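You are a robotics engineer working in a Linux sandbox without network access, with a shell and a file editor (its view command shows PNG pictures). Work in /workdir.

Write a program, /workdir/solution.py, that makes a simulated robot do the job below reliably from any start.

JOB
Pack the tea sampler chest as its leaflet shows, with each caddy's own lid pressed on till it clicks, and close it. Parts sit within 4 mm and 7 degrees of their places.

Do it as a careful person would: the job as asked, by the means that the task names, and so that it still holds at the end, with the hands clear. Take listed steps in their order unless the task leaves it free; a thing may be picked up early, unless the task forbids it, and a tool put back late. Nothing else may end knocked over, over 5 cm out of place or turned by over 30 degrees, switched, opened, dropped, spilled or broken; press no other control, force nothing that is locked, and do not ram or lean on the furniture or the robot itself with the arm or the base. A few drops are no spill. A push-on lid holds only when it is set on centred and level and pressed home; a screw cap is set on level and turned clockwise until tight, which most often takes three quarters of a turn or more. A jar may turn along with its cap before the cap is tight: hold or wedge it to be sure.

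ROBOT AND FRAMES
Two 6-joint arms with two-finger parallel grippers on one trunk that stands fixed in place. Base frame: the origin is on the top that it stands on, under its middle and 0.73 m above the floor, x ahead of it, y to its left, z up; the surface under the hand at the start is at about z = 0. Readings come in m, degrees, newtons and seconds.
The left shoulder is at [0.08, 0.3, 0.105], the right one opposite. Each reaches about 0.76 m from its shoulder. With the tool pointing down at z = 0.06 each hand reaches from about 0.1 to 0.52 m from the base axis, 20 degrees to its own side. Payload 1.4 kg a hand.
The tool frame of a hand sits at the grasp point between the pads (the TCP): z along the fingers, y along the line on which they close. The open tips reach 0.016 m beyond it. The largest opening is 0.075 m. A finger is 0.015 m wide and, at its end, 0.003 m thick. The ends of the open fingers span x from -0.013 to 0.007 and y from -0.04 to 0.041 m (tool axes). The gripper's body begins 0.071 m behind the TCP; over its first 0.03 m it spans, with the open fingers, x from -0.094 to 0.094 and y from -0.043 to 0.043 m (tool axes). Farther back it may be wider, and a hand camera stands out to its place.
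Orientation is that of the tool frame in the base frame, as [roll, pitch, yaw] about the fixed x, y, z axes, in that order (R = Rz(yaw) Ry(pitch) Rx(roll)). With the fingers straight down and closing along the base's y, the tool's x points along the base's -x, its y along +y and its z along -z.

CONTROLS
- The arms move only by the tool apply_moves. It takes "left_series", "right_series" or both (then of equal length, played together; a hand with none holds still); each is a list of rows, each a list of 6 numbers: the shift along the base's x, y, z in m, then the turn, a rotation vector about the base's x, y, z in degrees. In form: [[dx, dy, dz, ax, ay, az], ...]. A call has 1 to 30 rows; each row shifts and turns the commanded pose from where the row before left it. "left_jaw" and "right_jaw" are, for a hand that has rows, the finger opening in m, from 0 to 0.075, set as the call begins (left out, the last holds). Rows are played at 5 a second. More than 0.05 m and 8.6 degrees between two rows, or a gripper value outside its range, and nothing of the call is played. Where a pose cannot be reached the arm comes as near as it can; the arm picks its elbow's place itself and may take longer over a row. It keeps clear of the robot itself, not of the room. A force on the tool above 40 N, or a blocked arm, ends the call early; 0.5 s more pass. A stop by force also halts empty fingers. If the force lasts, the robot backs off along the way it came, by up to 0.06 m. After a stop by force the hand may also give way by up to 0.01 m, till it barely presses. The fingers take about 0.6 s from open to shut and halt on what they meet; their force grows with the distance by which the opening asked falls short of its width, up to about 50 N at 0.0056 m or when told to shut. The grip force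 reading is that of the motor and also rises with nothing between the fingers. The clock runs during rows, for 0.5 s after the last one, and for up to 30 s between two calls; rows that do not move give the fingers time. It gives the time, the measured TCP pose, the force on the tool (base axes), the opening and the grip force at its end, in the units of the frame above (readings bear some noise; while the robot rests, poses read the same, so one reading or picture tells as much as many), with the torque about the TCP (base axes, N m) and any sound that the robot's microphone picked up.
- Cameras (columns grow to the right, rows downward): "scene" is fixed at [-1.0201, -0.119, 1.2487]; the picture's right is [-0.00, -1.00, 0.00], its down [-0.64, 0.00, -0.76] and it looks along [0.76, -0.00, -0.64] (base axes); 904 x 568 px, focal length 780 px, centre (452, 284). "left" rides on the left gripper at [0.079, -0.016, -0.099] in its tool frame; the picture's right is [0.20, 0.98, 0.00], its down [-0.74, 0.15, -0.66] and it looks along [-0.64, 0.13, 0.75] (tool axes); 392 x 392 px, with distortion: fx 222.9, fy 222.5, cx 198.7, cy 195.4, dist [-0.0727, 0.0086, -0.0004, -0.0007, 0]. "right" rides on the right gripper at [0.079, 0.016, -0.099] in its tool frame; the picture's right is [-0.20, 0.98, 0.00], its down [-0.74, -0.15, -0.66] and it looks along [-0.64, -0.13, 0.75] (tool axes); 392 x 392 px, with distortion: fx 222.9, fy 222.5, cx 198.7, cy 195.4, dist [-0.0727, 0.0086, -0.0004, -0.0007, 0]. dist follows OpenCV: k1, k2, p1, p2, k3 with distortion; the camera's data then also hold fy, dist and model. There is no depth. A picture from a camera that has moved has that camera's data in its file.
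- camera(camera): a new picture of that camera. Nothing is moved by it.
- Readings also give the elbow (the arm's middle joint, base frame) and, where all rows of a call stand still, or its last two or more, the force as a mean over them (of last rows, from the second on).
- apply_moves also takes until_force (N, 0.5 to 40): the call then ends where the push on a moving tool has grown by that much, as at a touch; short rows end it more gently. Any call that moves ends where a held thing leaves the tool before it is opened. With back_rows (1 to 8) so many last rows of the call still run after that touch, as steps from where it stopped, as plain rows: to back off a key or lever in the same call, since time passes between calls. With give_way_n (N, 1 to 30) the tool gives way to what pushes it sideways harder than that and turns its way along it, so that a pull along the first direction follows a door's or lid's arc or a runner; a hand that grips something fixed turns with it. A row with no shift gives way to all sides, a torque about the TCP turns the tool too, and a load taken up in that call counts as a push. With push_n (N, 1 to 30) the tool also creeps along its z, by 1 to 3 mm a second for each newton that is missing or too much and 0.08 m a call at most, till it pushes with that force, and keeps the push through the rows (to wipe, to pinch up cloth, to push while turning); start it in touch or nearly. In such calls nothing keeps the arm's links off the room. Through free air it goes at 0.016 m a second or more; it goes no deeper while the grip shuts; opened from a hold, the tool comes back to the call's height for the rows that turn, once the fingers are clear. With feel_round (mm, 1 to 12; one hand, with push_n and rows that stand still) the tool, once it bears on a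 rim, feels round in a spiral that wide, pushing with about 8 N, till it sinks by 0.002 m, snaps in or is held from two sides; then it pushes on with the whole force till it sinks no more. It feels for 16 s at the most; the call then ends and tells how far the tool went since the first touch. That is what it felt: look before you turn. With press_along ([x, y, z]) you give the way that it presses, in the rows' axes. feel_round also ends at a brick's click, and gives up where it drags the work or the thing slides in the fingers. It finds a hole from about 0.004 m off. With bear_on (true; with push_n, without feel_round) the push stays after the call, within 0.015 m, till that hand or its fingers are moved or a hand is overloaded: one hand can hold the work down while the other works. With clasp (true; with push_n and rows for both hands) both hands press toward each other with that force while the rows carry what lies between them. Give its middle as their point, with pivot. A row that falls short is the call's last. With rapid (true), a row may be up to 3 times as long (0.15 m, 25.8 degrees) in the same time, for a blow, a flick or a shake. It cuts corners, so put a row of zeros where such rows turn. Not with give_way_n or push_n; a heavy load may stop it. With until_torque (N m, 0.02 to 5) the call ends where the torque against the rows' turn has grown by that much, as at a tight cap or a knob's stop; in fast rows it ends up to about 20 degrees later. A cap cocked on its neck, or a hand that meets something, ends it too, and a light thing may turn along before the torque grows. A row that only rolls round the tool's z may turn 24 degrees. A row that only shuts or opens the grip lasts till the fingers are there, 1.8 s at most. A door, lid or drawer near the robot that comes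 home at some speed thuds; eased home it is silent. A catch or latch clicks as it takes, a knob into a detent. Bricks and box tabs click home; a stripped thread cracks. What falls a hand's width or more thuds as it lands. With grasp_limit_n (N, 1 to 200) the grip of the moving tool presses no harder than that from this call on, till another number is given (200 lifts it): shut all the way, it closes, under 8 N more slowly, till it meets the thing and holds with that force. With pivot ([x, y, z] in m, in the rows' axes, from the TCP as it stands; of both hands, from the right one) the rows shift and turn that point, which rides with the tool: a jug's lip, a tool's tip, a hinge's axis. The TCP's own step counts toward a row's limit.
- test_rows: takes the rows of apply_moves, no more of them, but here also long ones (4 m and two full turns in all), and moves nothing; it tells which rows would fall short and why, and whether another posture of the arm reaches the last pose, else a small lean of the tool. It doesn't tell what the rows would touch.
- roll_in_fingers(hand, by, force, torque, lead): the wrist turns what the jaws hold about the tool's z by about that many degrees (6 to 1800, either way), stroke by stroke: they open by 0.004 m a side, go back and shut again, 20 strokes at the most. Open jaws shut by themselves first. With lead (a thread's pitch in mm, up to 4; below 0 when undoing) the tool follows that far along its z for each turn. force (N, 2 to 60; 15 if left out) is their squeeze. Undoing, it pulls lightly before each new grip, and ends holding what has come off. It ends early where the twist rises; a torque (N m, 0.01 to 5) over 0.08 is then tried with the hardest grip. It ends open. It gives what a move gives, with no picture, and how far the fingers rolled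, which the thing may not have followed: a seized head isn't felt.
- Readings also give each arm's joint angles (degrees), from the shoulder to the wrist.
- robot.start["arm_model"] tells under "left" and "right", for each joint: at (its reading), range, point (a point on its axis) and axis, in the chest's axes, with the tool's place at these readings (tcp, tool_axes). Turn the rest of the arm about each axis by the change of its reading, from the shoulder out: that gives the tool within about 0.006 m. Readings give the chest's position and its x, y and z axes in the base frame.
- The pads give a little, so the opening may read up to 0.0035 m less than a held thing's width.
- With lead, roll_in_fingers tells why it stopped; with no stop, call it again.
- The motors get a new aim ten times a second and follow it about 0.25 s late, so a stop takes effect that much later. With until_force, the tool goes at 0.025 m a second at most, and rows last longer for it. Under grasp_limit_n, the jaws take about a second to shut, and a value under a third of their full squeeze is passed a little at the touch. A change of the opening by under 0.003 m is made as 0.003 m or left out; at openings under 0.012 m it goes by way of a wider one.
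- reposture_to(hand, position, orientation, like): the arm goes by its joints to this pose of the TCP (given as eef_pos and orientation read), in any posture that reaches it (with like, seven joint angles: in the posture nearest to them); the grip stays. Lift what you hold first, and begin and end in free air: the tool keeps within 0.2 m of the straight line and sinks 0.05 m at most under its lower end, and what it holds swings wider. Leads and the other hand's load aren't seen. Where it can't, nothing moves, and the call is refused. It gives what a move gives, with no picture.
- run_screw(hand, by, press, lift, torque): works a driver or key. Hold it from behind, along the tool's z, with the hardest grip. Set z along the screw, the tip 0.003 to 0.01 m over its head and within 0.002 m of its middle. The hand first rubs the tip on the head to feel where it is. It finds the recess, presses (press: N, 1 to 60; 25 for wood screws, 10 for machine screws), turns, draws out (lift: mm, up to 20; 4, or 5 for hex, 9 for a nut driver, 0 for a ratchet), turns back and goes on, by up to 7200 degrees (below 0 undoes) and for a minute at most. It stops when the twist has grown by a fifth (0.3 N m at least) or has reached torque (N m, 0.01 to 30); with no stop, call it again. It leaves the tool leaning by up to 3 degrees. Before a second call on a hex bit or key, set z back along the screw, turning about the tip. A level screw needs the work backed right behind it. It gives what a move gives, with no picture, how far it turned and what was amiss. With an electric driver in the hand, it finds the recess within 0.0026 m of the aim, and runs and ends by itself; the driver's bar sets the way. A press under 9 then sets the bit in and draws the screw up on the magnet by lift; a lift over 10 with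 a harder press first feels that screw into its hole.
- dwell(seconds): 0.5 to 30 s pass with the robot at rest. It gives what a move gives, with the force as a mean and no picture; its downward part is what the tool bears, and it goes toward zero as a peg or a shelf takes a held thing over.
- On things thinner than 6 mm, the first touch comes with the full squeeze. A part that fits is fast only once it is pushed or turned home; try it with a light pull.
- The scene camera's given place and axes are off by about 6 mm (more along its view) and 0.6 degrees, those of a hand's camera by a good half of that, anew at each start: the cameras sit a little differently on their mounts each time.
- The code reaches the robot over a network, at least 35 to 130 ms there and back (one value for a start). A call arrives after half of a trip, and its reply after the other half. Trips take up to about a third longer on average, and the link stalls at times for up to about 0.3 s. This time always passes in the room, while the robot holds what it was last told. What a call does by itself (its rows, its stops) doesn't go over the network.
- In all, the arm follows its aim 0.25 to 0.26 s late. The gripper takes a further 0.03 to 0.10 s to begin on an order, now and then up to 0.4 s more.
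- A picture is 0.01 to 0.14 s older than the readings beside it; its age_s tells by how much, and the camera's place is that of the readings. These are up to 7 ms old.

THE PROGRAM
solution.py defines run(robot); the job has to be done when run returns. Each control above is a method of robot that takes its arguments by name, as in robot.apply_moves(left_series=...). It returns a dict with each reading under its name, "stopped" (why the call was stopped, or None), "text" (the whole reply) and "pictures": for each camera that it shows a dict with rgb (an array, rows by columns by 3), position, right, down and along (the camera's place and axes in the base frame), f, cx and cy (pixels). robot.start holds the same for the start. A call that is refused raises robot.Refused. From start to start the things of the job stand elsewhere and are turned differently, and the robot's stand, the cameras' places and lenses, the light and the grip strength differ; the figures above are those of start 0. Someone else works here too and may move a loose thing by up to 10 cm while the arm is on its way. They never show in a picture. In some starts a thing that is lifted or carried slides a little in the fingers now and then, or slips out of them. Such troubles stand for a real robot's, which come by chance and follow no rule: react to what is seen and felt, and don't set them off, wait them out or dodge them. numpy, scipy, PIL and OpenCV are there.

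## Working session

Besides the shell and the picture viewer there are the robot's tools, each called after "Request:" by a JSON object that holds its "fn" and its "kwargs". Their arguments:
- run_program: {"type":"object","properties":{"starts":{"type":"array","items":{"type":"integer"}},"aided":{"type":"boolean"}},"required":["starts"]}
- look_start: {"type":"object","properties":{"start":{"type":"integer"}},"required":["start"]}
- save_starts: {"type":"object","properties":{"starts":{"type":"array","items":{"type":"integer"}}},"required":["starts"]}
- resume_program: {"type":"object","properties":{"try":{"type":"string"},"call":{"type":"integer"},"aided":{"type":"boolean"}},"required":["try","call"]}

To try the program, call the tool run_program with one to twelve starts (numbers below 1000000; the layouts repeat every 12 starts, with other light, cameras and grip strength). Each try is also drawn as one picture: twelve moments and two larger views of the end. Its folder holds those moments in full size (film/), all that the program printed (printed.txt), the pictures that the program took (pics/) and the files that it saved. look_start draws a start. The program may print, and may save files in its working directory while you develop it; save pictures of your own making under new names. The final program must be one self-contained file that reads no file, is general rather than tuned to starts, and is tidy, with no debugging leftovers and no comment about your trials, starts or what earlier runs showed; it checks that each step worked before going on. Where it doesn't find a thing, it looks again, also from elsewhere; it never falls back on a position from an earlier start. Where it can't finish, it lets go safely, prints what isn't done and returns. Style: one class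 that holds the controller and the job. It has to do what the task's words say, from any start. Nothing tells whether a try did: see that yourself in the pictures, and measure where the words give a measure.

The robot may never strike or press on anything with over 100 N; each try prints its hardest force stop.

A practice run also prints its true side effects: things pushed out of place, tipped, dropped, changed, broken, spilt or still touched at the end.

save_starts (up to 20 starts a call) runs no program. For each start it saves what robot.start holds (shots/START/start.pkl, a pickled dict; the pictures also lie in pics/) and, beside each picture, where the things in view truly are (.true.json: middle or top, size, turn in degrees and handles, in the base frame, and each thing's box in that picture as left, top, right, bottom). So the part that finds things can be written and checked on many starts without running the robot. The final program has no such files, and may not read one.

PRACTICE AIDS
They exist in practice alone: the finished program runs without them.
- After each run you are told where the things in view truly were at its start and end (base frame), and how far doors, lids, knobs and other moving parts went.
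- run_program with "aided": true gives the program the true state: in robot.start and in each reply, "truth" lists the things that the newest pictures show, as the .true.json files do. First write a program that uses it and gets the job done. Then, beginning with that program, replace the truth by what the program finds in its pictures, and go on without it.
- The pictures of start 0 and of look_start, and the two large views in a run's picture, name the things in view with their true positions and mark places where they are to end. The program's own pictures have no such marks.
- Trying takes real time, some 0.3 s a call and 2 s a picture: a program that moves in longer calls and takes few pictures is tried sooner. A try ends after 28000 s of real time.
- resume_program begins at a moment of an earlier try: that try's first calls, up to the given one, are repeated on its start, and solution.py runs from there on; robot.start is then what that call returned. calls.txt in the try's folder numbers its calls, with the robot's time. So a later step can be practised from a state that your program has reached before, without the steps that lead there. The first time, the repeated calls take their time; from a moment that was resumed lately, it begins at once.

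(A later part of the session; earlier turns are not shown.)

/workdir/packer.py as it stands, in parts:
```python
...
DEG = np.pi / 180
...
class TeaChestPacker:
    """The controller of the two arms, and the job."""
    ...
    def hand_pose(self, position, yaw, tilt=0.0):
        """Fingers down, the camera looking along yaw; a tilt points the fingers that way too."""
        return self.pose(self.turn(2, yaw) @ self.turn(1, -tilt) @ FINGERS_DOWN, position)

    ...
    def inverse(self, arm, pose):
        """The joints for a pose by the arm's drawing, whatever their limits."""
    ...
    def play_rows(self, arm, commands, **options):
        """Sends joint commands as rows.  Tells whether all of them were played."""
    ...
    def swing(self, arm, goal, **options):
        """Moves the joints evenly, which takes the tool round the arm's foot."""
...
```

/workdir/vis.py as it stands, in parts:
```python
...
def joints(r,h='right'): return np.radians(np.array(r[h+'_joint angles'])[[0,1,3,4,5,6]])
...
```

Request:
{"fn": "run_program", "kwargs": {"starts": [5], "aided": true}}

```text
start 5: the program ran to its end; ended at 182 s after 127 calls; force stops 0; side effects: none; picture: runs/006_start5/film.png
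truly, at the start (base frame, m): sampler chest middle [0.337, -0.238, 0.02], turned -54.0 degrees; long divider middle [0.177, -0.116, 0.022], turned -62.0 degrees; short divider middle [0.119, -0.148, 0.022], turned -62.0 degrees; short divider middle [0.148, -0.132, 0.022], turned -62.0 degrees; small red caddy middle [0.281, 0.021, 0.028], turned -49.0 degrees; small yellow caddy middle [0.259, -0.084, 0.028], turned -42.0 degrees; small green caddy middle [0.248, 0.142, 0.028], turned -60.0 degrees; small blue caddy middle [0.164, 0.076, 0.028], turned -27.0 degrees; small purple caddy middle [0.359, -0.104, 0.028], turned -47.0 degrees; small black caddy middle [0.222, -0.028, 0.028], turned -36.0 degrees; glazed chest lid middle [0.573, -0.334, 0.033], turned -52.0 degrees; red caddy lid middle [0.404, -0.515, 0.007], turned -78.0 degrees; yellow caddy lid middle [0.538, -0.476, 0.007], turned -51.0 degrees; green caddy lid middle [0.344, -0.425, 0.007], turned -62.0 degrees; blue caddy lid middle [0.479, -0.404, 0.007], turned -53.0 degrees; purple caddy lid middle [0.44, -0.45, 0.007], turned -52.0 degrees
truly, at the end (base frame, m): sampler chest middle [0.337, -0.238, 0.02], turned -54.0 degrees; long divider middle [0.177, -0.116, 0.022], turned -62.0 degrees; short divider middle [0.119, -0.148, 0.022], turned -62.0 degrees; short divider middle [0.148, -0.132, 0.022], turned -62.0 degrees; small red caddy middle [0.281, 0.021, 0.028], turned -49.0 degrees; small yellow caddy middle [0.259, -0.084, 0.028], turned -42.0 degrees; small green caddy middle [0.248, 0.142, 0.028], turned -60.0 degrees; small blue caddy middle [0.164, 0.076, 0.028], turned -27.0 degrees; small purple caddy middle [0.359, -0.104, 0.028], turned -47.0 degrees; small black caddy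 middle [0.222, -0.028, 0.028], turned -36.0 degrees; glazed chest lid middle [0.593, -0.392, 0.033], turned -45.0 degrees; red caddy lid middle [0.404, -0.515, 0.007], turned -78.0 degrees; yellow caddy lid middle [0.538, -0.476, 0.007], turned -51.0 degrees; green caddy lid middle [0.344, -0.425, 0.007], turned -62.0 degrees; blue caddy lid middle [0.479, -0.404, 0.007], turned -53.0 degrees; purple caddy lid middle [0.44, -0.45, 0.007], turned -52.0 degrees
 0.71  0.09 -0.21  0.03] [ 0.35 -0.04 -0.67  0.47 -0.12  0.04] [-1.  1.  1. -1. -1. -1.]
2 0.085 [-0.25  0.89  1.23 -0.27 -0.07 -0.02] [ 0.06  0.06 -0.5   0.24  0.16  0.35] [ 1.  1.  1. -1. -1. -1.]
3 0.11 [-0.13 -0.11  0.75  0.07 -0.2   0.09] [-0.08  0.2  -0.14  0.09 -0.19  0.11] [-1. -1.  1. -1. -1. -1.]
3 0.104 [ 0.42 -0.68 -1.78 -0.25  0.14 -0.3 ] [-0.24 -0.02 -0.26  0.26  0.05  0.38] [ 1.  1.  1. -1. -1. -1.]
3 0.1 [-0.31  0.03  0.09  0.13  0.1   0.26] [-0.17 -0.06 -0.22  0.17 -0.09  0.08] [ 1. -1.  1. -1.  1.  1.]
3 0.097 [ 0.4  -0.24  0.74 -0.12 -0.02 -0.32] [-0.23 -0.08 -0.01 -0.01  0.04  0.39] [ 1. -1.  1. -1. -1. -1.]
3 0.094 [-1.42 -0.01 -1.22  0.12  0.26  0.33] [-0.   -0.07 -0.35  0.07 -0.11  0.03] [ 1.  1.  1. -1.  1.  1.]
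3 0.091 [ 0.3   0.14 -0.95  0.06  0.12 -0.  ] [ 0.03 -0.27 -0.33  0.14 -0.18  0.02] [ 1.  1.  1. -1. -1. -1.]
3 0.085 [ 0.57 -0.52  0.78 -0.24  0.   -0.42] [-0.18 -0.33 -0.05 -0.11  0.05  0.41] [ 1.  1.  1. -1. -1. -1.]
4 0.11 [-1.47 -1.31 -0.45  0.16 -0.23  0.48] [ 0.14  0.2  -0.56  0.23 -0.12 -0.15] [ 1. -1.  1. -1. -1.  1.]
4 0.104 [ 0.28  0.22  0.14 -0.08 -0.13 -0.3 ] [ 0.1   0.19 -0.51  0.29  0.    0.19] [ 1.  1.  1. -1. -1. -1.]
4 0.1 [ 0.41  0.19 -1.24 -0.18  0.47  0.2 ] [ 0.   -0.38 -0.1  -0.06  0.03  0.03] [-1.  1.  1. -1.  1.  1.]
4 0.097 [ 0.47  0.6   1.07  0.22 -0.14 -0.05] [ 0.02 -0.32  0.1  -0.11 -0.14  0.07] [-1. -1.  1. -1.  1. -1.]
4 0.094 [ 0.83 -0.1   0.23 -0.05 -0.18 -0.07] [ 0.   -0.34  0.2  -0.03 -0.04  0.13] [-1.  1.  1. -1. -1.  1.]
4 0.091 [-1.16 -0.6  -1.75 -0.09  0.15 -0.02] [ 0.02 -0.26 -0.34  0.25 -0.    0.13] [-1.  1.  1. -1.  1.  1.]
4 0.085 [-0.11 -0.24  1.28 -0.01 -0.07 -0.02] [ 0.05 -0.13 -0.22  0.07  0.03  0.13] [-1.  1.  1. -1.  1.  1.]
5 0.11 [-0.33 -1.15 -1.07  0.06  0.16  0.32] [ 0.07 -0.18 -0.48  0.35 -0.18 -0.14] [-1. -1.  1. -1. -1.  1.]
5 0.104 [-0.32 -0.61  0.7  -0.23 -0.04 -0.43] [ 0.1  -0.06 -0.48  0.22  0.05  0.27] [ 1. -1.  1. -1. -1. -1.]
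5 0.1 [ 0.55  0.46  2.38  0.16 -0.23  0.19] [ 0.07  0.04 -0.05 -0.05 -0.05  0.1 ] [ 1.  1.  1. -1.  1.  1.]
5 0.097 [-0.53  0.04 -3.49 -0.02  0.35  0.21] [ 0.09 -0.22 -0.53  0.34 -0.12 -0.1 ] [ 1.  1.  1. -1. -1. -1.]
5 0.094 [-0.57 -0.06 -0.06 -0.11  0.26 -0.09] [ 0.06 -0.36 -0.39  0.06 -0.08  0.01] [ 1. -1.  1. -1. -1. -1.]
5 0.091 [ 0.75  1.04  2.07  0.39 -0.46  0.11] [ 0.14 -0.04 -0.3   0.19 -0.34 -0.08] [ 1. -1.  1. -1.  1.  1.]
5 0.085 [ 0.33  0.29 -0.2  -0.01 -0.08 -0.19] [ 0.11 -0.06 -0.31  0.29 -0.31  0.14] [ 1.  1.  1. -1. -1. -1.]
```

```bash
cd /workdir; cat runs/006_start5/printed.txt | head -60
```

```text
[ 24.   -22.78 115.01  87.57   0.4    0.8 ]
0 0.11 [-1.02 -0.57 -0.85  0.11  0.56  0.29] [ 0.17 -0.06 -0.3   0.02 -0.24 -0.15] [ 1.  1.  1. -1. -1.  1.]
0 0.104 [ 0.4   0.31  0.75  0.01 -0.19 -0.08] [ 0.13  0.05 -0.23  0.03 -0.27 -0.02] [ 1. -1.  1. -1. -1. -1.]
0 0.1 [ 0.06 -0.53  0.04 -0.21 -0.16  0.07] [ 0.11  0.19 -0.33  0.18 -0.07 -0.08] [-1.  1.  1. -1. -1.  1.]
0 0.097 [-0.97  0.4  -2.61  0.08  0.78 -0.28] [ 0.09 -0.36 -0.42  0.02 -0.09  0.21] [-1.  1.  1. -1.  1. -1.]
0 0.094 [ 0.73 -0.36  1.47 -0.02 -0.44  0.13] [ 0.15 -0.09 -0.34  0.11 -0.11  0.02] [-1. -1.  1. -1.  1.  1.]
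0 0.091 [ 0.23  0.16 -0.29  0.01 -0.23 -0.21] [ 0.16  0.09 -0.57  0.4  -0.15  0.23] [ 1.  1.  1. -1.  1. -1.]
0 0.085 [-0.49 -0.18 -0.89 -0.02  0.15  0.12] [ 0.22  0.01 -0.71  0.46 -0.11  0.1 ] [ 1.  1.  1. -1. -1.  1.]
1 0.11 [-0.67  0.2   2.42 -0.06 -0.07  0.37] [ 0.08 -0.1   0.09 -0.29 -0.2   0.01] [ 1. -1.  1. -1. -1.  1.]
1 0.104 [ 0.36  0.59 -1.25 -0.   -0.11 -0.08] [-0.01 -0.13 -0.14  0.08 -0.18  0.19] [-1.  1.  1. -1.  1. -1.]
1 0.1 [ 0.51  0.08 -1.06 -0.03 -0.11  0.03] [-0.04 -0.18 -0.33  0.41 -0.14  0.19] [-1.  1.  1. -1.  1.  1.]
1 0.097 [-1.39 -0.26 -2.11 -0.12  0.52  0.02] [-0.05 -0.41 -0.61  0.39 -0.11  0.18] [-1.  1.  1. -1.  1.  1.]
1 0.094 [ 0.03 -0.14  1.82 -0.04 -0.05  0.02] [-0.06 -0.32 -0.3   0.03 -0.06  0.16] [-1. -1.  1. -1.  1.  1.]
1 0.091 [ 0.72 -0.01 -0.27 -0.   -0.13  0.02] [-0.05 -0.35 -0.3   0.21 -0.03  0.13] [-1.  1.  1. -1.  1.  1.]
1 0.085 [ 0.07 -0.2   0.51 -0.04 -0.08  0.01] [-0.05 -0.27 -0.28  0.18  0.02  0.11] [-1.  1.  1. -1.  1.  1.]
2 0.11 [-1.07 -0.97 -0.99  0.02  0.07 -0.18] [ 0.09 -0.21 -0.26  0.06 -0.27  0.13] [-1. -1.  1. -1. -1. -1.]
2 0.104 [-0.58 -0.61  0.12 -0.2   0.19 -0.23] [ 0.13 -0.26 -0.2  -0.17 -0.09  0.32] [ 1.  1.  1. -1. -1. -1.]
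2 0.1 [ 0.6  -0.24  0.8  -0.11 -0.15  0.15] [ 0.1  -0.24 -0.02 -0.23  0.04  0.2 ] [ 1.  1.  1. -1.  1.  1.]
2 0.097 [-0.51  0.15 -1.66  0.03  0.09  0.1 ] [ 0.18 -0.25 -0.4   0.07  0.    0.13] [-1.  1.  1. -1.  1. -1.]
2 0.094 [ 0.03  0.25 -0.95  0.07 -0.1   0.02] [ 0.29 -0.18 -0.68  0.4  -0.06  0.13] [-1.  1.  1. -1. -1. -1.]
2 0.091 [ 0.4  -0.14  0.71  0.09 -0.21  0.03] [ 0.35 -0.04 -0.67  0.47 -0.12  0.04] [-1.  1.  1. -1. -1. -1.]
2 0.085 [-0.25  0.89  1.23 -0.27 -0.07 -0.02] [ 0.06  0.06 -0.5   0.24  0.16  0.35] [ 1.  1.  1. -1. -1. -1.]
3 0.11 [-0.13 -0.11  0.75  0.07 -0.2   0.09] [-0.08  0.2  -0.14  0.09 -0.19  0.11] [-1. -1.  1. -1. -1. -1.]
3 0.104 [ 0.42 -0.68 -1.78 -0.25  0.14 -0.3 ] [-0.24 -0.02 -0.26  0.26  0.05  0.38] [ 1.  1.  1. -1. -1. -1.]
3 0.1 [-0.31  0.03  0.09  0.13  0.1   0.26] [-0.17 -0.06 -0.22  0.17 -0.09  0.08] [ 1. -1.  1. -1.  1.  1.]
3 0.097 [ 0.4  -0.24  0.74 -0.12 -0.02 -0.32] [-0.23 -0.08 -0.01 -0.01  0.04  0.39] [ 1. -1.  1. -1. -1. -1.]
3 0.094 [-1.42 -0.01 -1.22  0.12  0.26  0.33] [-0.   -0.07 -0.35  0.07 -0.11  0.03] [ 1.  1.  1. -1.  1.  1.]
3 0.091 [ 0.3   0.14 -0.95  0.06  0.12 -0.  ] [ 0.03 -0.27 -0.33  0.14 -0.18  0.02] [ 1.  1.  1. -1. -1. -1.]
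3 0.085 [ 0.57 -0.52  0.78 -0.24  0.   -0.42] [-0.18 -0.33 -0.05 -0.11  0.05  0.41] [ 1.  1.  1. -1. -1. -1.]
4 0.11 [-1.47 -1.31 -0.45  0.16 -0.23  0.48] [ 0.14  0.2  -0.56  0.23 -0.12 -0.15] [ 1. -1.  1. -1. -1.  1.]
4 0.104 [ 0.28  0.22  0.14 -0.08 -0.13 -0.3 ] [ 0.1   0.19 -0.51  0.29  0.    0.19] [ 1.  1.  1. -1. -1. -1.]
4 0.1 [ 0.41  0.19 -1.24 -0.18  0.47  0.2 ] [ 0.   -0.38 -0.1  -0.06  0.03  0.03] [-1.  1.  1. -1.  1.  1.]
4 0.097 [ 0.47  0.6   1.07  0.22 -0.14 -0.05] [ 0.02 -0.32  0.1  -0.11 -0.14  0.07] [-1. -1.  1. -1.  1. -1.]
4 0.094 [ 0.83 -0.1   0.23 -0.05 -0.18 -0.07] [ 0.   -0.34  0.2  -0.03 -0.04  0.13] [-1.  1.  1. -1. -1.  1.]
4 0.091 [-1.16 -0.6  -1.75 -0.09  0.15 -0.02] [ 0.02 -0.26 -0.34  0.25 -0.    0.13] [-1.  1.  1. -1.  1.  1.]
4 0.085 [-0.11 -0.24  1.28 -0.01 -0.07 -0.02] [ 0.05 -0.13 -0.22  0.07  0.03  0.13] [-1.  1.  1. -1.  1.  1.]
5 0.11 [-0.33 -1.15 -1.07  0.06  0.16  0.32] [ 0.07 -0.18 -0.48  0.35 -0.18 -0.14] [-1. -1.  1. -1. -1.  1.]
5 0.104 [-0.32 -0.61  0.7  -0.23 -0.04 -0.43] [ 0.1  -0.06 -0.48  0.22  0.05  0.27] [ 1. -1.  1. -1. -1. -1.]
5 0.1 [ 0.55  0.46  2.38  0.16 -0.23  0.19] [ 0.07  0.04 -0.05 -0.05 -0.05  0.1 ] [ 1.  1.  1. -1.  1.  1.]
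5 0.097 [-0.53  0.04 -3.49 -0.02  0.35  0.21] [ 0.09 -0.22 -0.53  0.34 -0.12 -0.1 ] [ 1.  1.  1. -1. -1. -1.]
5 0.094 [-0.57 -0.06 -0.06 -0.11  0.26 -0.09] [ 0.06 -0.36 -0.39  0.06 -0.08  0.01] [ 1. -1.  1. -1. -1. -1.]
5 0.091 [ 0.75  1.04  2.07  0.39 -0.46  0.11] [ 0.14 -0.04 -0.3   0.19 -0.34 -0.08] [ 1. -1.  1. -1.  1.  1.]
5 0.085 [ 0.33  0.29 -0.2  -0.01 -0.08 -0.19] [ 0.11 -0.06 -0.31  0.29 -0.31  0.14] [ 1.  1.  1. -1. -1. -1.]
```

```bash
cd /workdir; cat > solution.py <<'EOF'
import sys; sys.path.insert(0,'/workdir')
from packer import *
import pickle
def run(robot):
    S=TeaChestPacker(robot); a=S.right; out=[]
    S.swing(a,S.hand_pose([.3,-.5,.15],-30*DEG))
    u=S.inverse(a,a.command)
    for name,d,rows,n in [('j1 .02',[.02,0,0,0,0,0],1,14),('j1 .1',[.1,0,0,0,0,0],1,20),('j1 .1x4',[.1,0,0,0,0,0],4,14),('j1 .5',[.5,0,0,0,0,0],1,14),('j1 2',[2,0,0,0,0,0],1,10),('j3 .15',[0,0,.15,-.15,0,0],1,30),('j3 .6',[0,0,.6,-.6,0,0],1,14),('j5 .15',[0,0,0,0,.15,0],1,16)]:
        for k in range(n):
            d_=np.array(d)*DEG
            S.play_rows(a,[u+d_*(i+1)/rows for i in range(rows)]); u=u+d_
            out.append((name,u.copy(),a.joints.copy(),S.reply['t']))
    pickle.dump(out,open('log.pkl','wb'))
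EOF
```

```text
(no output)
```

Request:
{"fn": "run_program", "kwargs": {"starts": [5]}}

```text
start 5: the program ran to its end; ended at 116 s after 133 calls; force stops 0; side effects: none; picture: runs/007_start5/film.png
truly, at the start (base frame, m): sampler chest middle [0.337, -0.238, 0.02], turned -54.0 degrees; long divider middle [0.177, -0.116, 0.022], turned -62.0 degrees; short divider middle [0.119, -0.148, 0.022], turned -62.0 degrees; short divider middle [0.148, -0.132, 0.022], turned -62.0 degrees; small red caddy middle [0.281, 0.021, 0.028], turned -49.0 degrees; small yellow caddy middle [0.259, -0.084, 0.028], turned -42.0 degrees; small green caddy middle [0.248, 0.142, 0.028], turned -60.0 degrees; small blue caddy middle [0.164, 0.076, 0.028], turned -27.0 degrees; small purple caddy middle [0.359, -0.104, 0.028], turned -47.0 degrees; small black caddy middle [0.222, -0.028, 0.028], turned -36.0 degrees; glazed chest lid middle [0.573, -0.334, 0.033], turned -52.0 degrees; red caddy lid middle [0.404, -0.515, 0.007], turned -78.0 degrees; yellow caddy lid middle [0.538, -0.476, 0.007], turned -51.0 degrees; green caddy lid middle [0.344, -0.425, 0.007], turned -62.0 degrees; blue caddy lid middle [0.479, -0.404, 0.007], turned -53.0 degrees; purple caddy lid middle [0.44, -0.45, 0.007], turned -52.0 degrees
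truly, at the end (base frame, m): sampler chest middle [0.337, -0.238, 0.02], turned -54.0 degrees; long divider middle [0.177, -0.116, 0.022], turned -62.0 degrees; short divider middle [0.119, -0.148, 0.022], turned -62.0 degrees; short divider middle [0.148, -0.132, 0.022], turned -62.0 degrees; small red caddy middle [0.281, 0.021, 0.028], turned -49.0 degrees; small yellow caddy middle [0.259, -0.084, 0.028], turned -42.0 degrees; small green caddy middle [0.248, 0.142, 0.028], turned -60.0 degrees; small blue caddy middle [0.164, 0.076, 0.028], turned -27.0 degrees; small purple caddy middle [0.359, -0.104, 0.028], turned -47.0 degrees; small black caddy middle [0.222, -0.028, 0.028], turned -36.0 degrees; glazed chest lid middle [0.573, -0.334, 0.033], turned -52.0 degrees; red caddy lid middle [0.404, -0.515, 0.007], turned -78.0 degrees; yellow caddy lid middle [0.538, -0.476, 0.007], turned -51.0 degrees; green caddy lid middle [0.344, -0.425, 0.007], turned -62.0 degrees; blue caddy lid middle [0.479, -0.404, 0.007], turned -53.0 degrees; purple caddy lid middle [0.44, -0.45, 0.007], turned -52.0 degrees
```

```bash
cd /workdir; python3 - <<'EOF'
import pickle,numpy as np,itertools
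np.set_printoptions(linewidth=220,formatter={'int':lambda x:'%d'%x})
out=pickle.load(open('runs/007_start5/log.pkl','rb'))
for name,g in itertools.groupby(out,lambda o:o[0]):
    g=list(g); e=np.degrees([o[1]-o[2] for o in g]); j=int(name[1])-1
    print(name,'dt %.2f'%(g[1][3]-g[0][3]),'lag',(e[:,j]*100).round().astype(int),'std',e[3:].std(0).round(2))
    if j==2: print('    j4',(e[:,3]*100).round().astype(int))
EOF
```

```text
j1 .02 dt 0.80 lag [7 9 11 13 13 14 16 18 3 5 7 8 10 12] std [0.05 0.01 0.05 0.05 0.01 0.07]
j1 .1 dt 0.80 lag [15 -2 5 5 12 22 6 4 14 12 15 17 17 15 20 29 41 47 54 34] std [0.14 0.04 0.04 0.11 0.02 0.06]
j1 .1x4 dt 1.40 lag [44 23 18 18 17 15 19 24 35 36 36 28 34 31] std [0.08 0.01 0.27 0.13 0.02 0.04]
j1 .5 dt 0.80 lag [25 25 26 32 22 29 37 42 42 36 42 33 34 38] std [0.06 0.05 0.03 0.05 0.01 0.03]
j1 2 dt 0.80 lag [45 43 35 36 26 34 22 42 59 35] std [0.11 0.05 0.1  0.07 0.04 0.05]
j3 .15 dt 0.80 lag [36 49 63 40 52 66 75 79 34 50 25 30 45 19 30 46 41 39 23 38 23 7 21 26 11 -4 12 16 3 -12] std [0.05 0.02 0.22 0.2  0.02 0.02]
    j4 [-22 -17 -35 -19 -25 -41 -53 -40 -6 -26 -13 -6 -21 -6 5 -18 6 1 4 -11 -2 -1 -16 2 2 12 23 12 25 32]
j3 .6 dt 0.80 lag [0 9 2 8 10 36 46 45 47 38 39 48 68 59] std [0.05 0.02 0.17 0.12 0.03 0.02]
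    j4 [10 20 35 23 12 8 -10 0 2 3 -9 -8 -19 -19]
j5 .15 dt 0.80 lag [4 15 10 25 40 35 39 54 39 54 11 25 40 49 64 24] std [0.08 0.02 0.01 0.04 0.14 0.05]
```

```bash
cd /workdir && ls && cat packer.py
```

```text
__pycache__
edge.py
mont.py
packer.py
pics
res.pkl
runs
shots
solution.py
start0
t1.py
t10.py
t11.py
t12.py
t2.py
t3.py
t4.py
t5.py
t6.py
t7.py
t8.py
t9.py
v
vis.py
"""Packs the tea sampler chest: dividers, caddies, caddy lids, chest lid.

Every part is located by fitting its edges in the pictures of a hand camera.  The same fits
calibrate the arms, whose readings are off by some millimetres and degrees.  Poses are 4 x 4
matrices in metres, shapes are written in millimetres.
"""
from types import SimpleNamespace

import cv2
import numpy as np
from numpy.linalg import inv, norm
from scipy.spatial import ConvexHull
from scipy.spatial.transform import Rotation

MM = 1e-3
DEG = np.pi / 180
MM_DEG = np.array([MM] * 3 + [DEG] * 3)

# Arm: joint limits, dead band from friction and stiffness (N m / rad) of the six joints.
LOWER = np.array([-140, -84, 12, -85, -80, -114]) * DEG
UPPER = np.array([140, 112, 170, 85.5, 80, 114]) * DEG
DEAD_BAND = np.array([0.12, 0.6, 0.45, 0.3, 0.2, 0.3]) * DEG
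STIFFNESS = np.array([80, 80, 80, 10, 10, 10.0])
WRIST_TO_TCP = np.array([0.044, 0, 0.1663])
FINGERS_DOWN = np.diag([-1.0, 1, -1])
CAMERA_MOUNT = {'right': [79, 16.2, -99.2, -29.48, -36.24, 96.78],
                'left': [79, -16.2, -99.2, -34.36, -27.96, 74.73]}

# Calibration of an arm, in mm and degrees: joint offsets, sag of joints 2 to 5, play of joint 1,
# shift and turn of the camera on its mount, shift and turn of the arm's foot.
CALIBRATION = np.r_[np.zeros(6), 0.38, 0.35, -0.9, -0.8, 0.12, np.zeros(10), -0.4, 0]
CALIBRATION_SPREAD = np.r_[0.7, 0.7, 0.7, 2.5, 2, 2.5, 0.2, 0.3, 0.3, 0.4, 0.03,
                           3, 3, 3, 0.3, 0.3, 0.3, 3, 3, 2, 0.2, 0.3, 0.5]
CAMERA_JITTER = np.array([0.35, 0.35, 0.35, 0.09, 0.09, 0.09]) * MM_DEG


class TeaChestPacker:
    """The controller of the two arms, and the job."""

    def __init__(self, robot):
        self.robot = robot
        self.state = np.zeros(0)
        self.covariance = np.zeros((0, 0))
        self.arms = {}
        for side in ('right', 'left'):
            self.arms[side] = SimpleNamespace(
                side=side, sign=1 if side == 'right' else -1, joints=None, play=0.0, held=None,
                heading=np.zeros(6), bias=np.zeros(6), jaw=0.075,
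                slot=self.add_unknowns(CALIBRATION, CALIBRATION_SPREAD))
        self.right, self.left = self.arms['right'], self.arms['left']
        self.take_readings(robot.start)
        for arm in self.arms.values():
            arm.command = self.forward(arm, arm.joints)
        self.things = []

    # ------------------------------------------------------------------ poses

    @staticmethod
    def pose(rotation=np.eye(3), position=(0, 0, 0)):
        result = np.eye(4)
        result[:3, :3], result[:3, 3] = rotation, position
        return result

    def motion(self, vector):
        """The pose of a shift followed by a rotation vector."""
        vector = np.asarray(vector, float)
        return self.pose(cv2.Rodrigues(vector[3:])[0], vector[:3])

    @staticmethod
    def vector(pose):
        return np.r_[pose[:3, 3], Rotation.from_matrix(pose[:3, :3]).as_rotvec()]

    def flat(self, x=0.0, y=0.0, z=0.0, yaw=0.0):
        return self.motion([x, y, z, 0, 0, yaw])

    @staticmethod
    def carry(pose, points):
        return np.asarray(points) @ pose[:3, :3].T + pose[:3, 3]

    @staticmethod
    def yaw_of(pose):
        return np.arctan2(pose[1, 0], pose[0, 0])

    @staticmethod
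    def turn(axis, angle):
        return cv2.Rodrigues(np.eye(3)[axis] * angle)[0]

    def hand_pose(self, position, yaw, tilt=0.0):
        """Fingers down, the camera looking along yaw; a tilt points the fingers that way too."""
        return self.pose(self.turn(2, yaw) @ self.turn(1, -tilt) @ FINGERS_DOWN, position)

    # ------------------------------------------------------------------ arm model

    def forward(self, arm, joints):
        """The tool's pose by the arm's drawing."""
        forearm = joints[1] + joints[2] - np.pi / 2
        pitch = forearm + joints[3] - np.pi / 2
        out = (0.02 + 0.264 * np.sin(joints[1]) + 0.245 * np.cos(forearm)
               + 0.06 * np.sin(forearm) - 0.074 * np.sin(pitch))
        height = (0.105 + 0.264 * np.cos(joints[1]) - 0.245 * np.sin(forearm)
                  + 0.06 * np.cos(forearm) - 0.074 * np.cos(pitch))
        wrist = [0.06 + out * np.cos(joints[0]), -0.3 * arm.sign + out * np.sin(joints[0]), height]
        rotation = (self.turn(2, joints[0]) @ self.turn(1, pitch) @ self.turn(0, joints[4])
                    @ self.turn(2, joints[5]) @ FINGERS_DOWN)
        return self.pose(rotation, wrist + rotation @ WRIST_TO_TCP)

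    def inverse(self, arm, pose):
        """The joints for a pose by the arm's drawing, whatever their limits."""
        x, y, z = pose[:3, 3] - pose[:3, :3] @ WRIST_TO_TCP - [0.06, -0.3 * arm.sign, 0.105]
        azimuth = np.arctan2(y, x)
        local = self.turn(2, -azimuth) @ pose[:3, :3] @ FINGERS_DOWN
        pitch = np.arctan2(local[0, 2], local[2, 2])
        out, up = np.hypot(x, y) - 0.02 + 0.074 * np.sin(pitch), z + 0.074 * np.cos(pitch)
        span, lower, upper = np.hypot(out, up), np.hypot(0.245, 0.06), 0.264
        at_shoulder = np.arccos(np.clip((upper**2 + span**2 - lower**2) / (2 * upper * span), -1, 1))
        at_elbow = np.arccos(np.clip((upper**2 + lower**2 - span**2) / (2 * upper * lower), -1, 1))
        shoulder = np.arctan2(out, up) - at_shoulder
        elbow = np.pi - at_elbow + np.arctan2(0.06, 0.245)
        return np.array([azimuth, shoulder, elbow, pitch - shoulder - elbow + np.pi,
                         -np.arcsin(local[1, 2]), np.arctan2(local[1, 0], local[1, 1])])

    def jacobian(self, arm, joints):
        here = self.forward(arm, joints)
        return np.array([self.difference(self.forward(arm, joints + step), here) / 1e-6
                         for step in 1e-6 * np.eye(6)]).T

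    @staticmethod
    def difference(pose, origin):
        """Shift and rotation vector from origin to pose, in base axes."""
        turn = Rotation.from_matrix(pose[:3, :3] @ origin[:3, :3].T).as_rotvec()
        return np.r_[pose[:3, 3] - origin[:3, 3], turn]

    @staticmethod
    def joint_errors(calibration, joints, play):
        """How far the links stand from their motors' readings."""
        loads = [np.sin(joints[1]), np.cos(joints[1] + joints[2] - 1.81) - 1,
                 -np.sin(joints[1:4].sum()), np.sin(joints[4])]
        return (calibration[:6] + np.r_[-calibration[10] * play, calibration[6:10] * loads, 0]) * DEG

    def tool(self, arm, joints=None, calibration=None):
        """The tool's true pose, as far as the arm is calibrated."""
        joints = arm.joints if joints is None else joints
        calibration = self.state[arm.slot] if calibration is None else calibration
        true_joints = joints + self.joint_errors(calibration, joints, arm.play)
        return self.motion(calibration[17:] * MM_DEG) @ self.forward(arm, true_joints)

    def mount(self, arm, calibration=None):
        """The camera's pose in the tool frame."""
        calibration = self.state[arm.slot] if calibration is None else calibration
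        return (self.motion(CAMERA_MOUNT[arm.side] * MM_DEG)
                @ self.motion(calibration[11:17] * MM_DEG))

    def solve(self, arm, pose):
        """The joint readings at which the tool truly has this pose."""
        calibration = self.state[arm.slot]
        true_joints = self.inverse(arm, inv(self.motion(calibration[17:] * MM_DEG)) @ pose)
        joints = true_joints - self.joint_errors(calibration, true_joints, arm.play)
        joints = true_joints - self.joint_errors(calibration, joints, arm.play)
        swing = joints[0] - arm.joints[0]
        if abs(swing) > 0.04 * DEG:
            joints[0] += (np.sign(swing) - arm.play) * calibration[10] * DEG
        return joints

    def margin(self, arm, pose):
        """The least distance of a joint from its limit at this pose; negative out of reach."""
        joints = self.solve(arm, pose)
        if joints[2] < 15 * DEG:
            return -1.0
        return min((joints - LOWER).min(), (UPPER - joints).min())

    # ------------------------------------------------------------------ motion

    def take_readings(self, reply):
        for side, arm in self.arms.items():
            raw = np.array(reply[side + '_joint angles'])[[0, 1, 3, 4, 5, 6]] * DEG
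            joints = (raw - [0, 0, 0, 0, np.pi / 2, 0]) * [arm.sign, 1, 1, 1, -arm.sign, -arm.sign]
            turn = Rotation.from_euler('xyz', reply[side + '_orientation'], degrees=True)
            read = self.pose(turn.as_matrix(), reply[side + '_eef_pos'])
            weights = np.array([5, 5, 5, 1, 1, 1.0])
            rows = np.vstack([self.jacobian(arm, joints) * weights[:, None], np.eye(6)])
            miss = np.r_[self.difference(read, self.forward(arm, joints)) * weights, np.zeros(6)]
            joints += np.linalg.lstsq(rows, miss, rcond=None)[0]
            if arm.joints is not None:
                arm.play = np.clip(arm.play + (joints[0] - arm.joints[0]) / (0.12 * DEG), -1, 1)
            arm.joints = joints
            arm.gap = reply[side + '_finger_gap']
            arm.force = np.array(reply.get(side + '_mean force', reply[side + '_ft_force']))
        self.reply = reply

    def play_rows(self, arm, commands, **options):
        """Sends joint commands as rows.  Tells whether all of them were played."""
        rows, last = [], arm.command
        for joints in commands:
            goal = self.forward(arm, joints)
            step = self.difference(goal, last)
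            parts = int(max(norm(step[:3]) / 0.049, norm(step[3:]) / (8.5 * DEG))) + 1
            rows += [np.r_[step[:3], step[3:] / DEG] / parts] * parts
            last = goal
        for first in range(0, len(rows), 30):
            series = [row.tolist() for row in rows[first:first + 30]]
            reply = self.robot.apply_moves(**{arm.side + '_series': series}, **options)
            self.take_readings(reply)
            if reply['stopped'] or any('hand' in key for key in reply):
                arm.command, arm.bias = self.forward(arm, arm.joints), np.zeros(6)
                return False
        arm.command = last
        return True

    def follow(self, arm, path, touching=False, **options):
        """Leads the joints along a path, with the lead that their friction needs."""
        commands, last = [], arm.joints
        for joints in path:
            moving = np.abs(joints - last) > 0.03 * DEG
            arm.heading = np.where(moving, np.sign(joints - last), arm.heading)
            last = np.where(moving, joints, last)
            commands.append(np.clip(joints + arm.bias + arm.heading * DEAD_BAND,
                                    LOWER - 2 * DEG, UPPER + 2 * DEG))
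        done = self.play_rows(arm, commands, **options)
        if done and not touching:
            lag = commands[-1] - arm.joints - arm.heading * DEAD_BAND
            arm.bias = np.clip(lag, arm.bias - DEG, arm.bias + DEG)
        return done

    def move(self, arm, goal, pace=0.02, **options):
        """Moves the tool on a straight line, by pace metres a row."""
        start = self.tool(arm)
        step = self.difference(goal, start)
        count = int(max(norm(step[:3]) / pace, norm(step[3:]) / (5 * DEG))) + 2
        shares = (1 - np.cos(np.pi * np.arange(1, count + 1) / count)) / 2
        poses = [self.pose(self.motion(step * share)[:3, :3] @ start[:3, :3],
                           start[:3, 3] + step[:3] * share) for share in shares]
        return self.follow(arm, [self.solve(arm, pose) for pose in poses], **options)

    def swing(self, arm, goal, **options):
        """Moves the joints evenly, which takes the tool round the arm's foot."""
        start, end = arm.joints, self.solve(arm, goal)
        step = self.difference(goal, self.tool(arm))
        count = int(max(norm(step[:3]) / 0.03, np.abs(end - start).max() / (6 * DEG))) + 2
        shares = np.arange(1, count + 1) / count
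        shares = (shares + (1 - np.cos(np.pi * shares)) / 2) / 2
        return self.follow(arm, [start + (end - start) * share for share in shares], **options)

    def set_jaw(self, arm, opening, force=200):
        arm.jaw = opening
        self.take_readings(self.robot.apply_moves(**{
            arm.side + '_series': [[0.0] * 6] * 3, arm.side + '_jaw': opening, 'grasp_limit_n': force}))

    # ------------------------------------------------------------------ calibration

    def add_unknowns(self, values, spread):
        slot = slice(len(self.state), len(self.state) + len(values))
        self.state = np.r_[self.state, values]
        self.covariance = np.pad(self.covariance, (0, len(values)))
        self.covariance[slot, slot] = np.diag(np.square(spread))
        return slot
```

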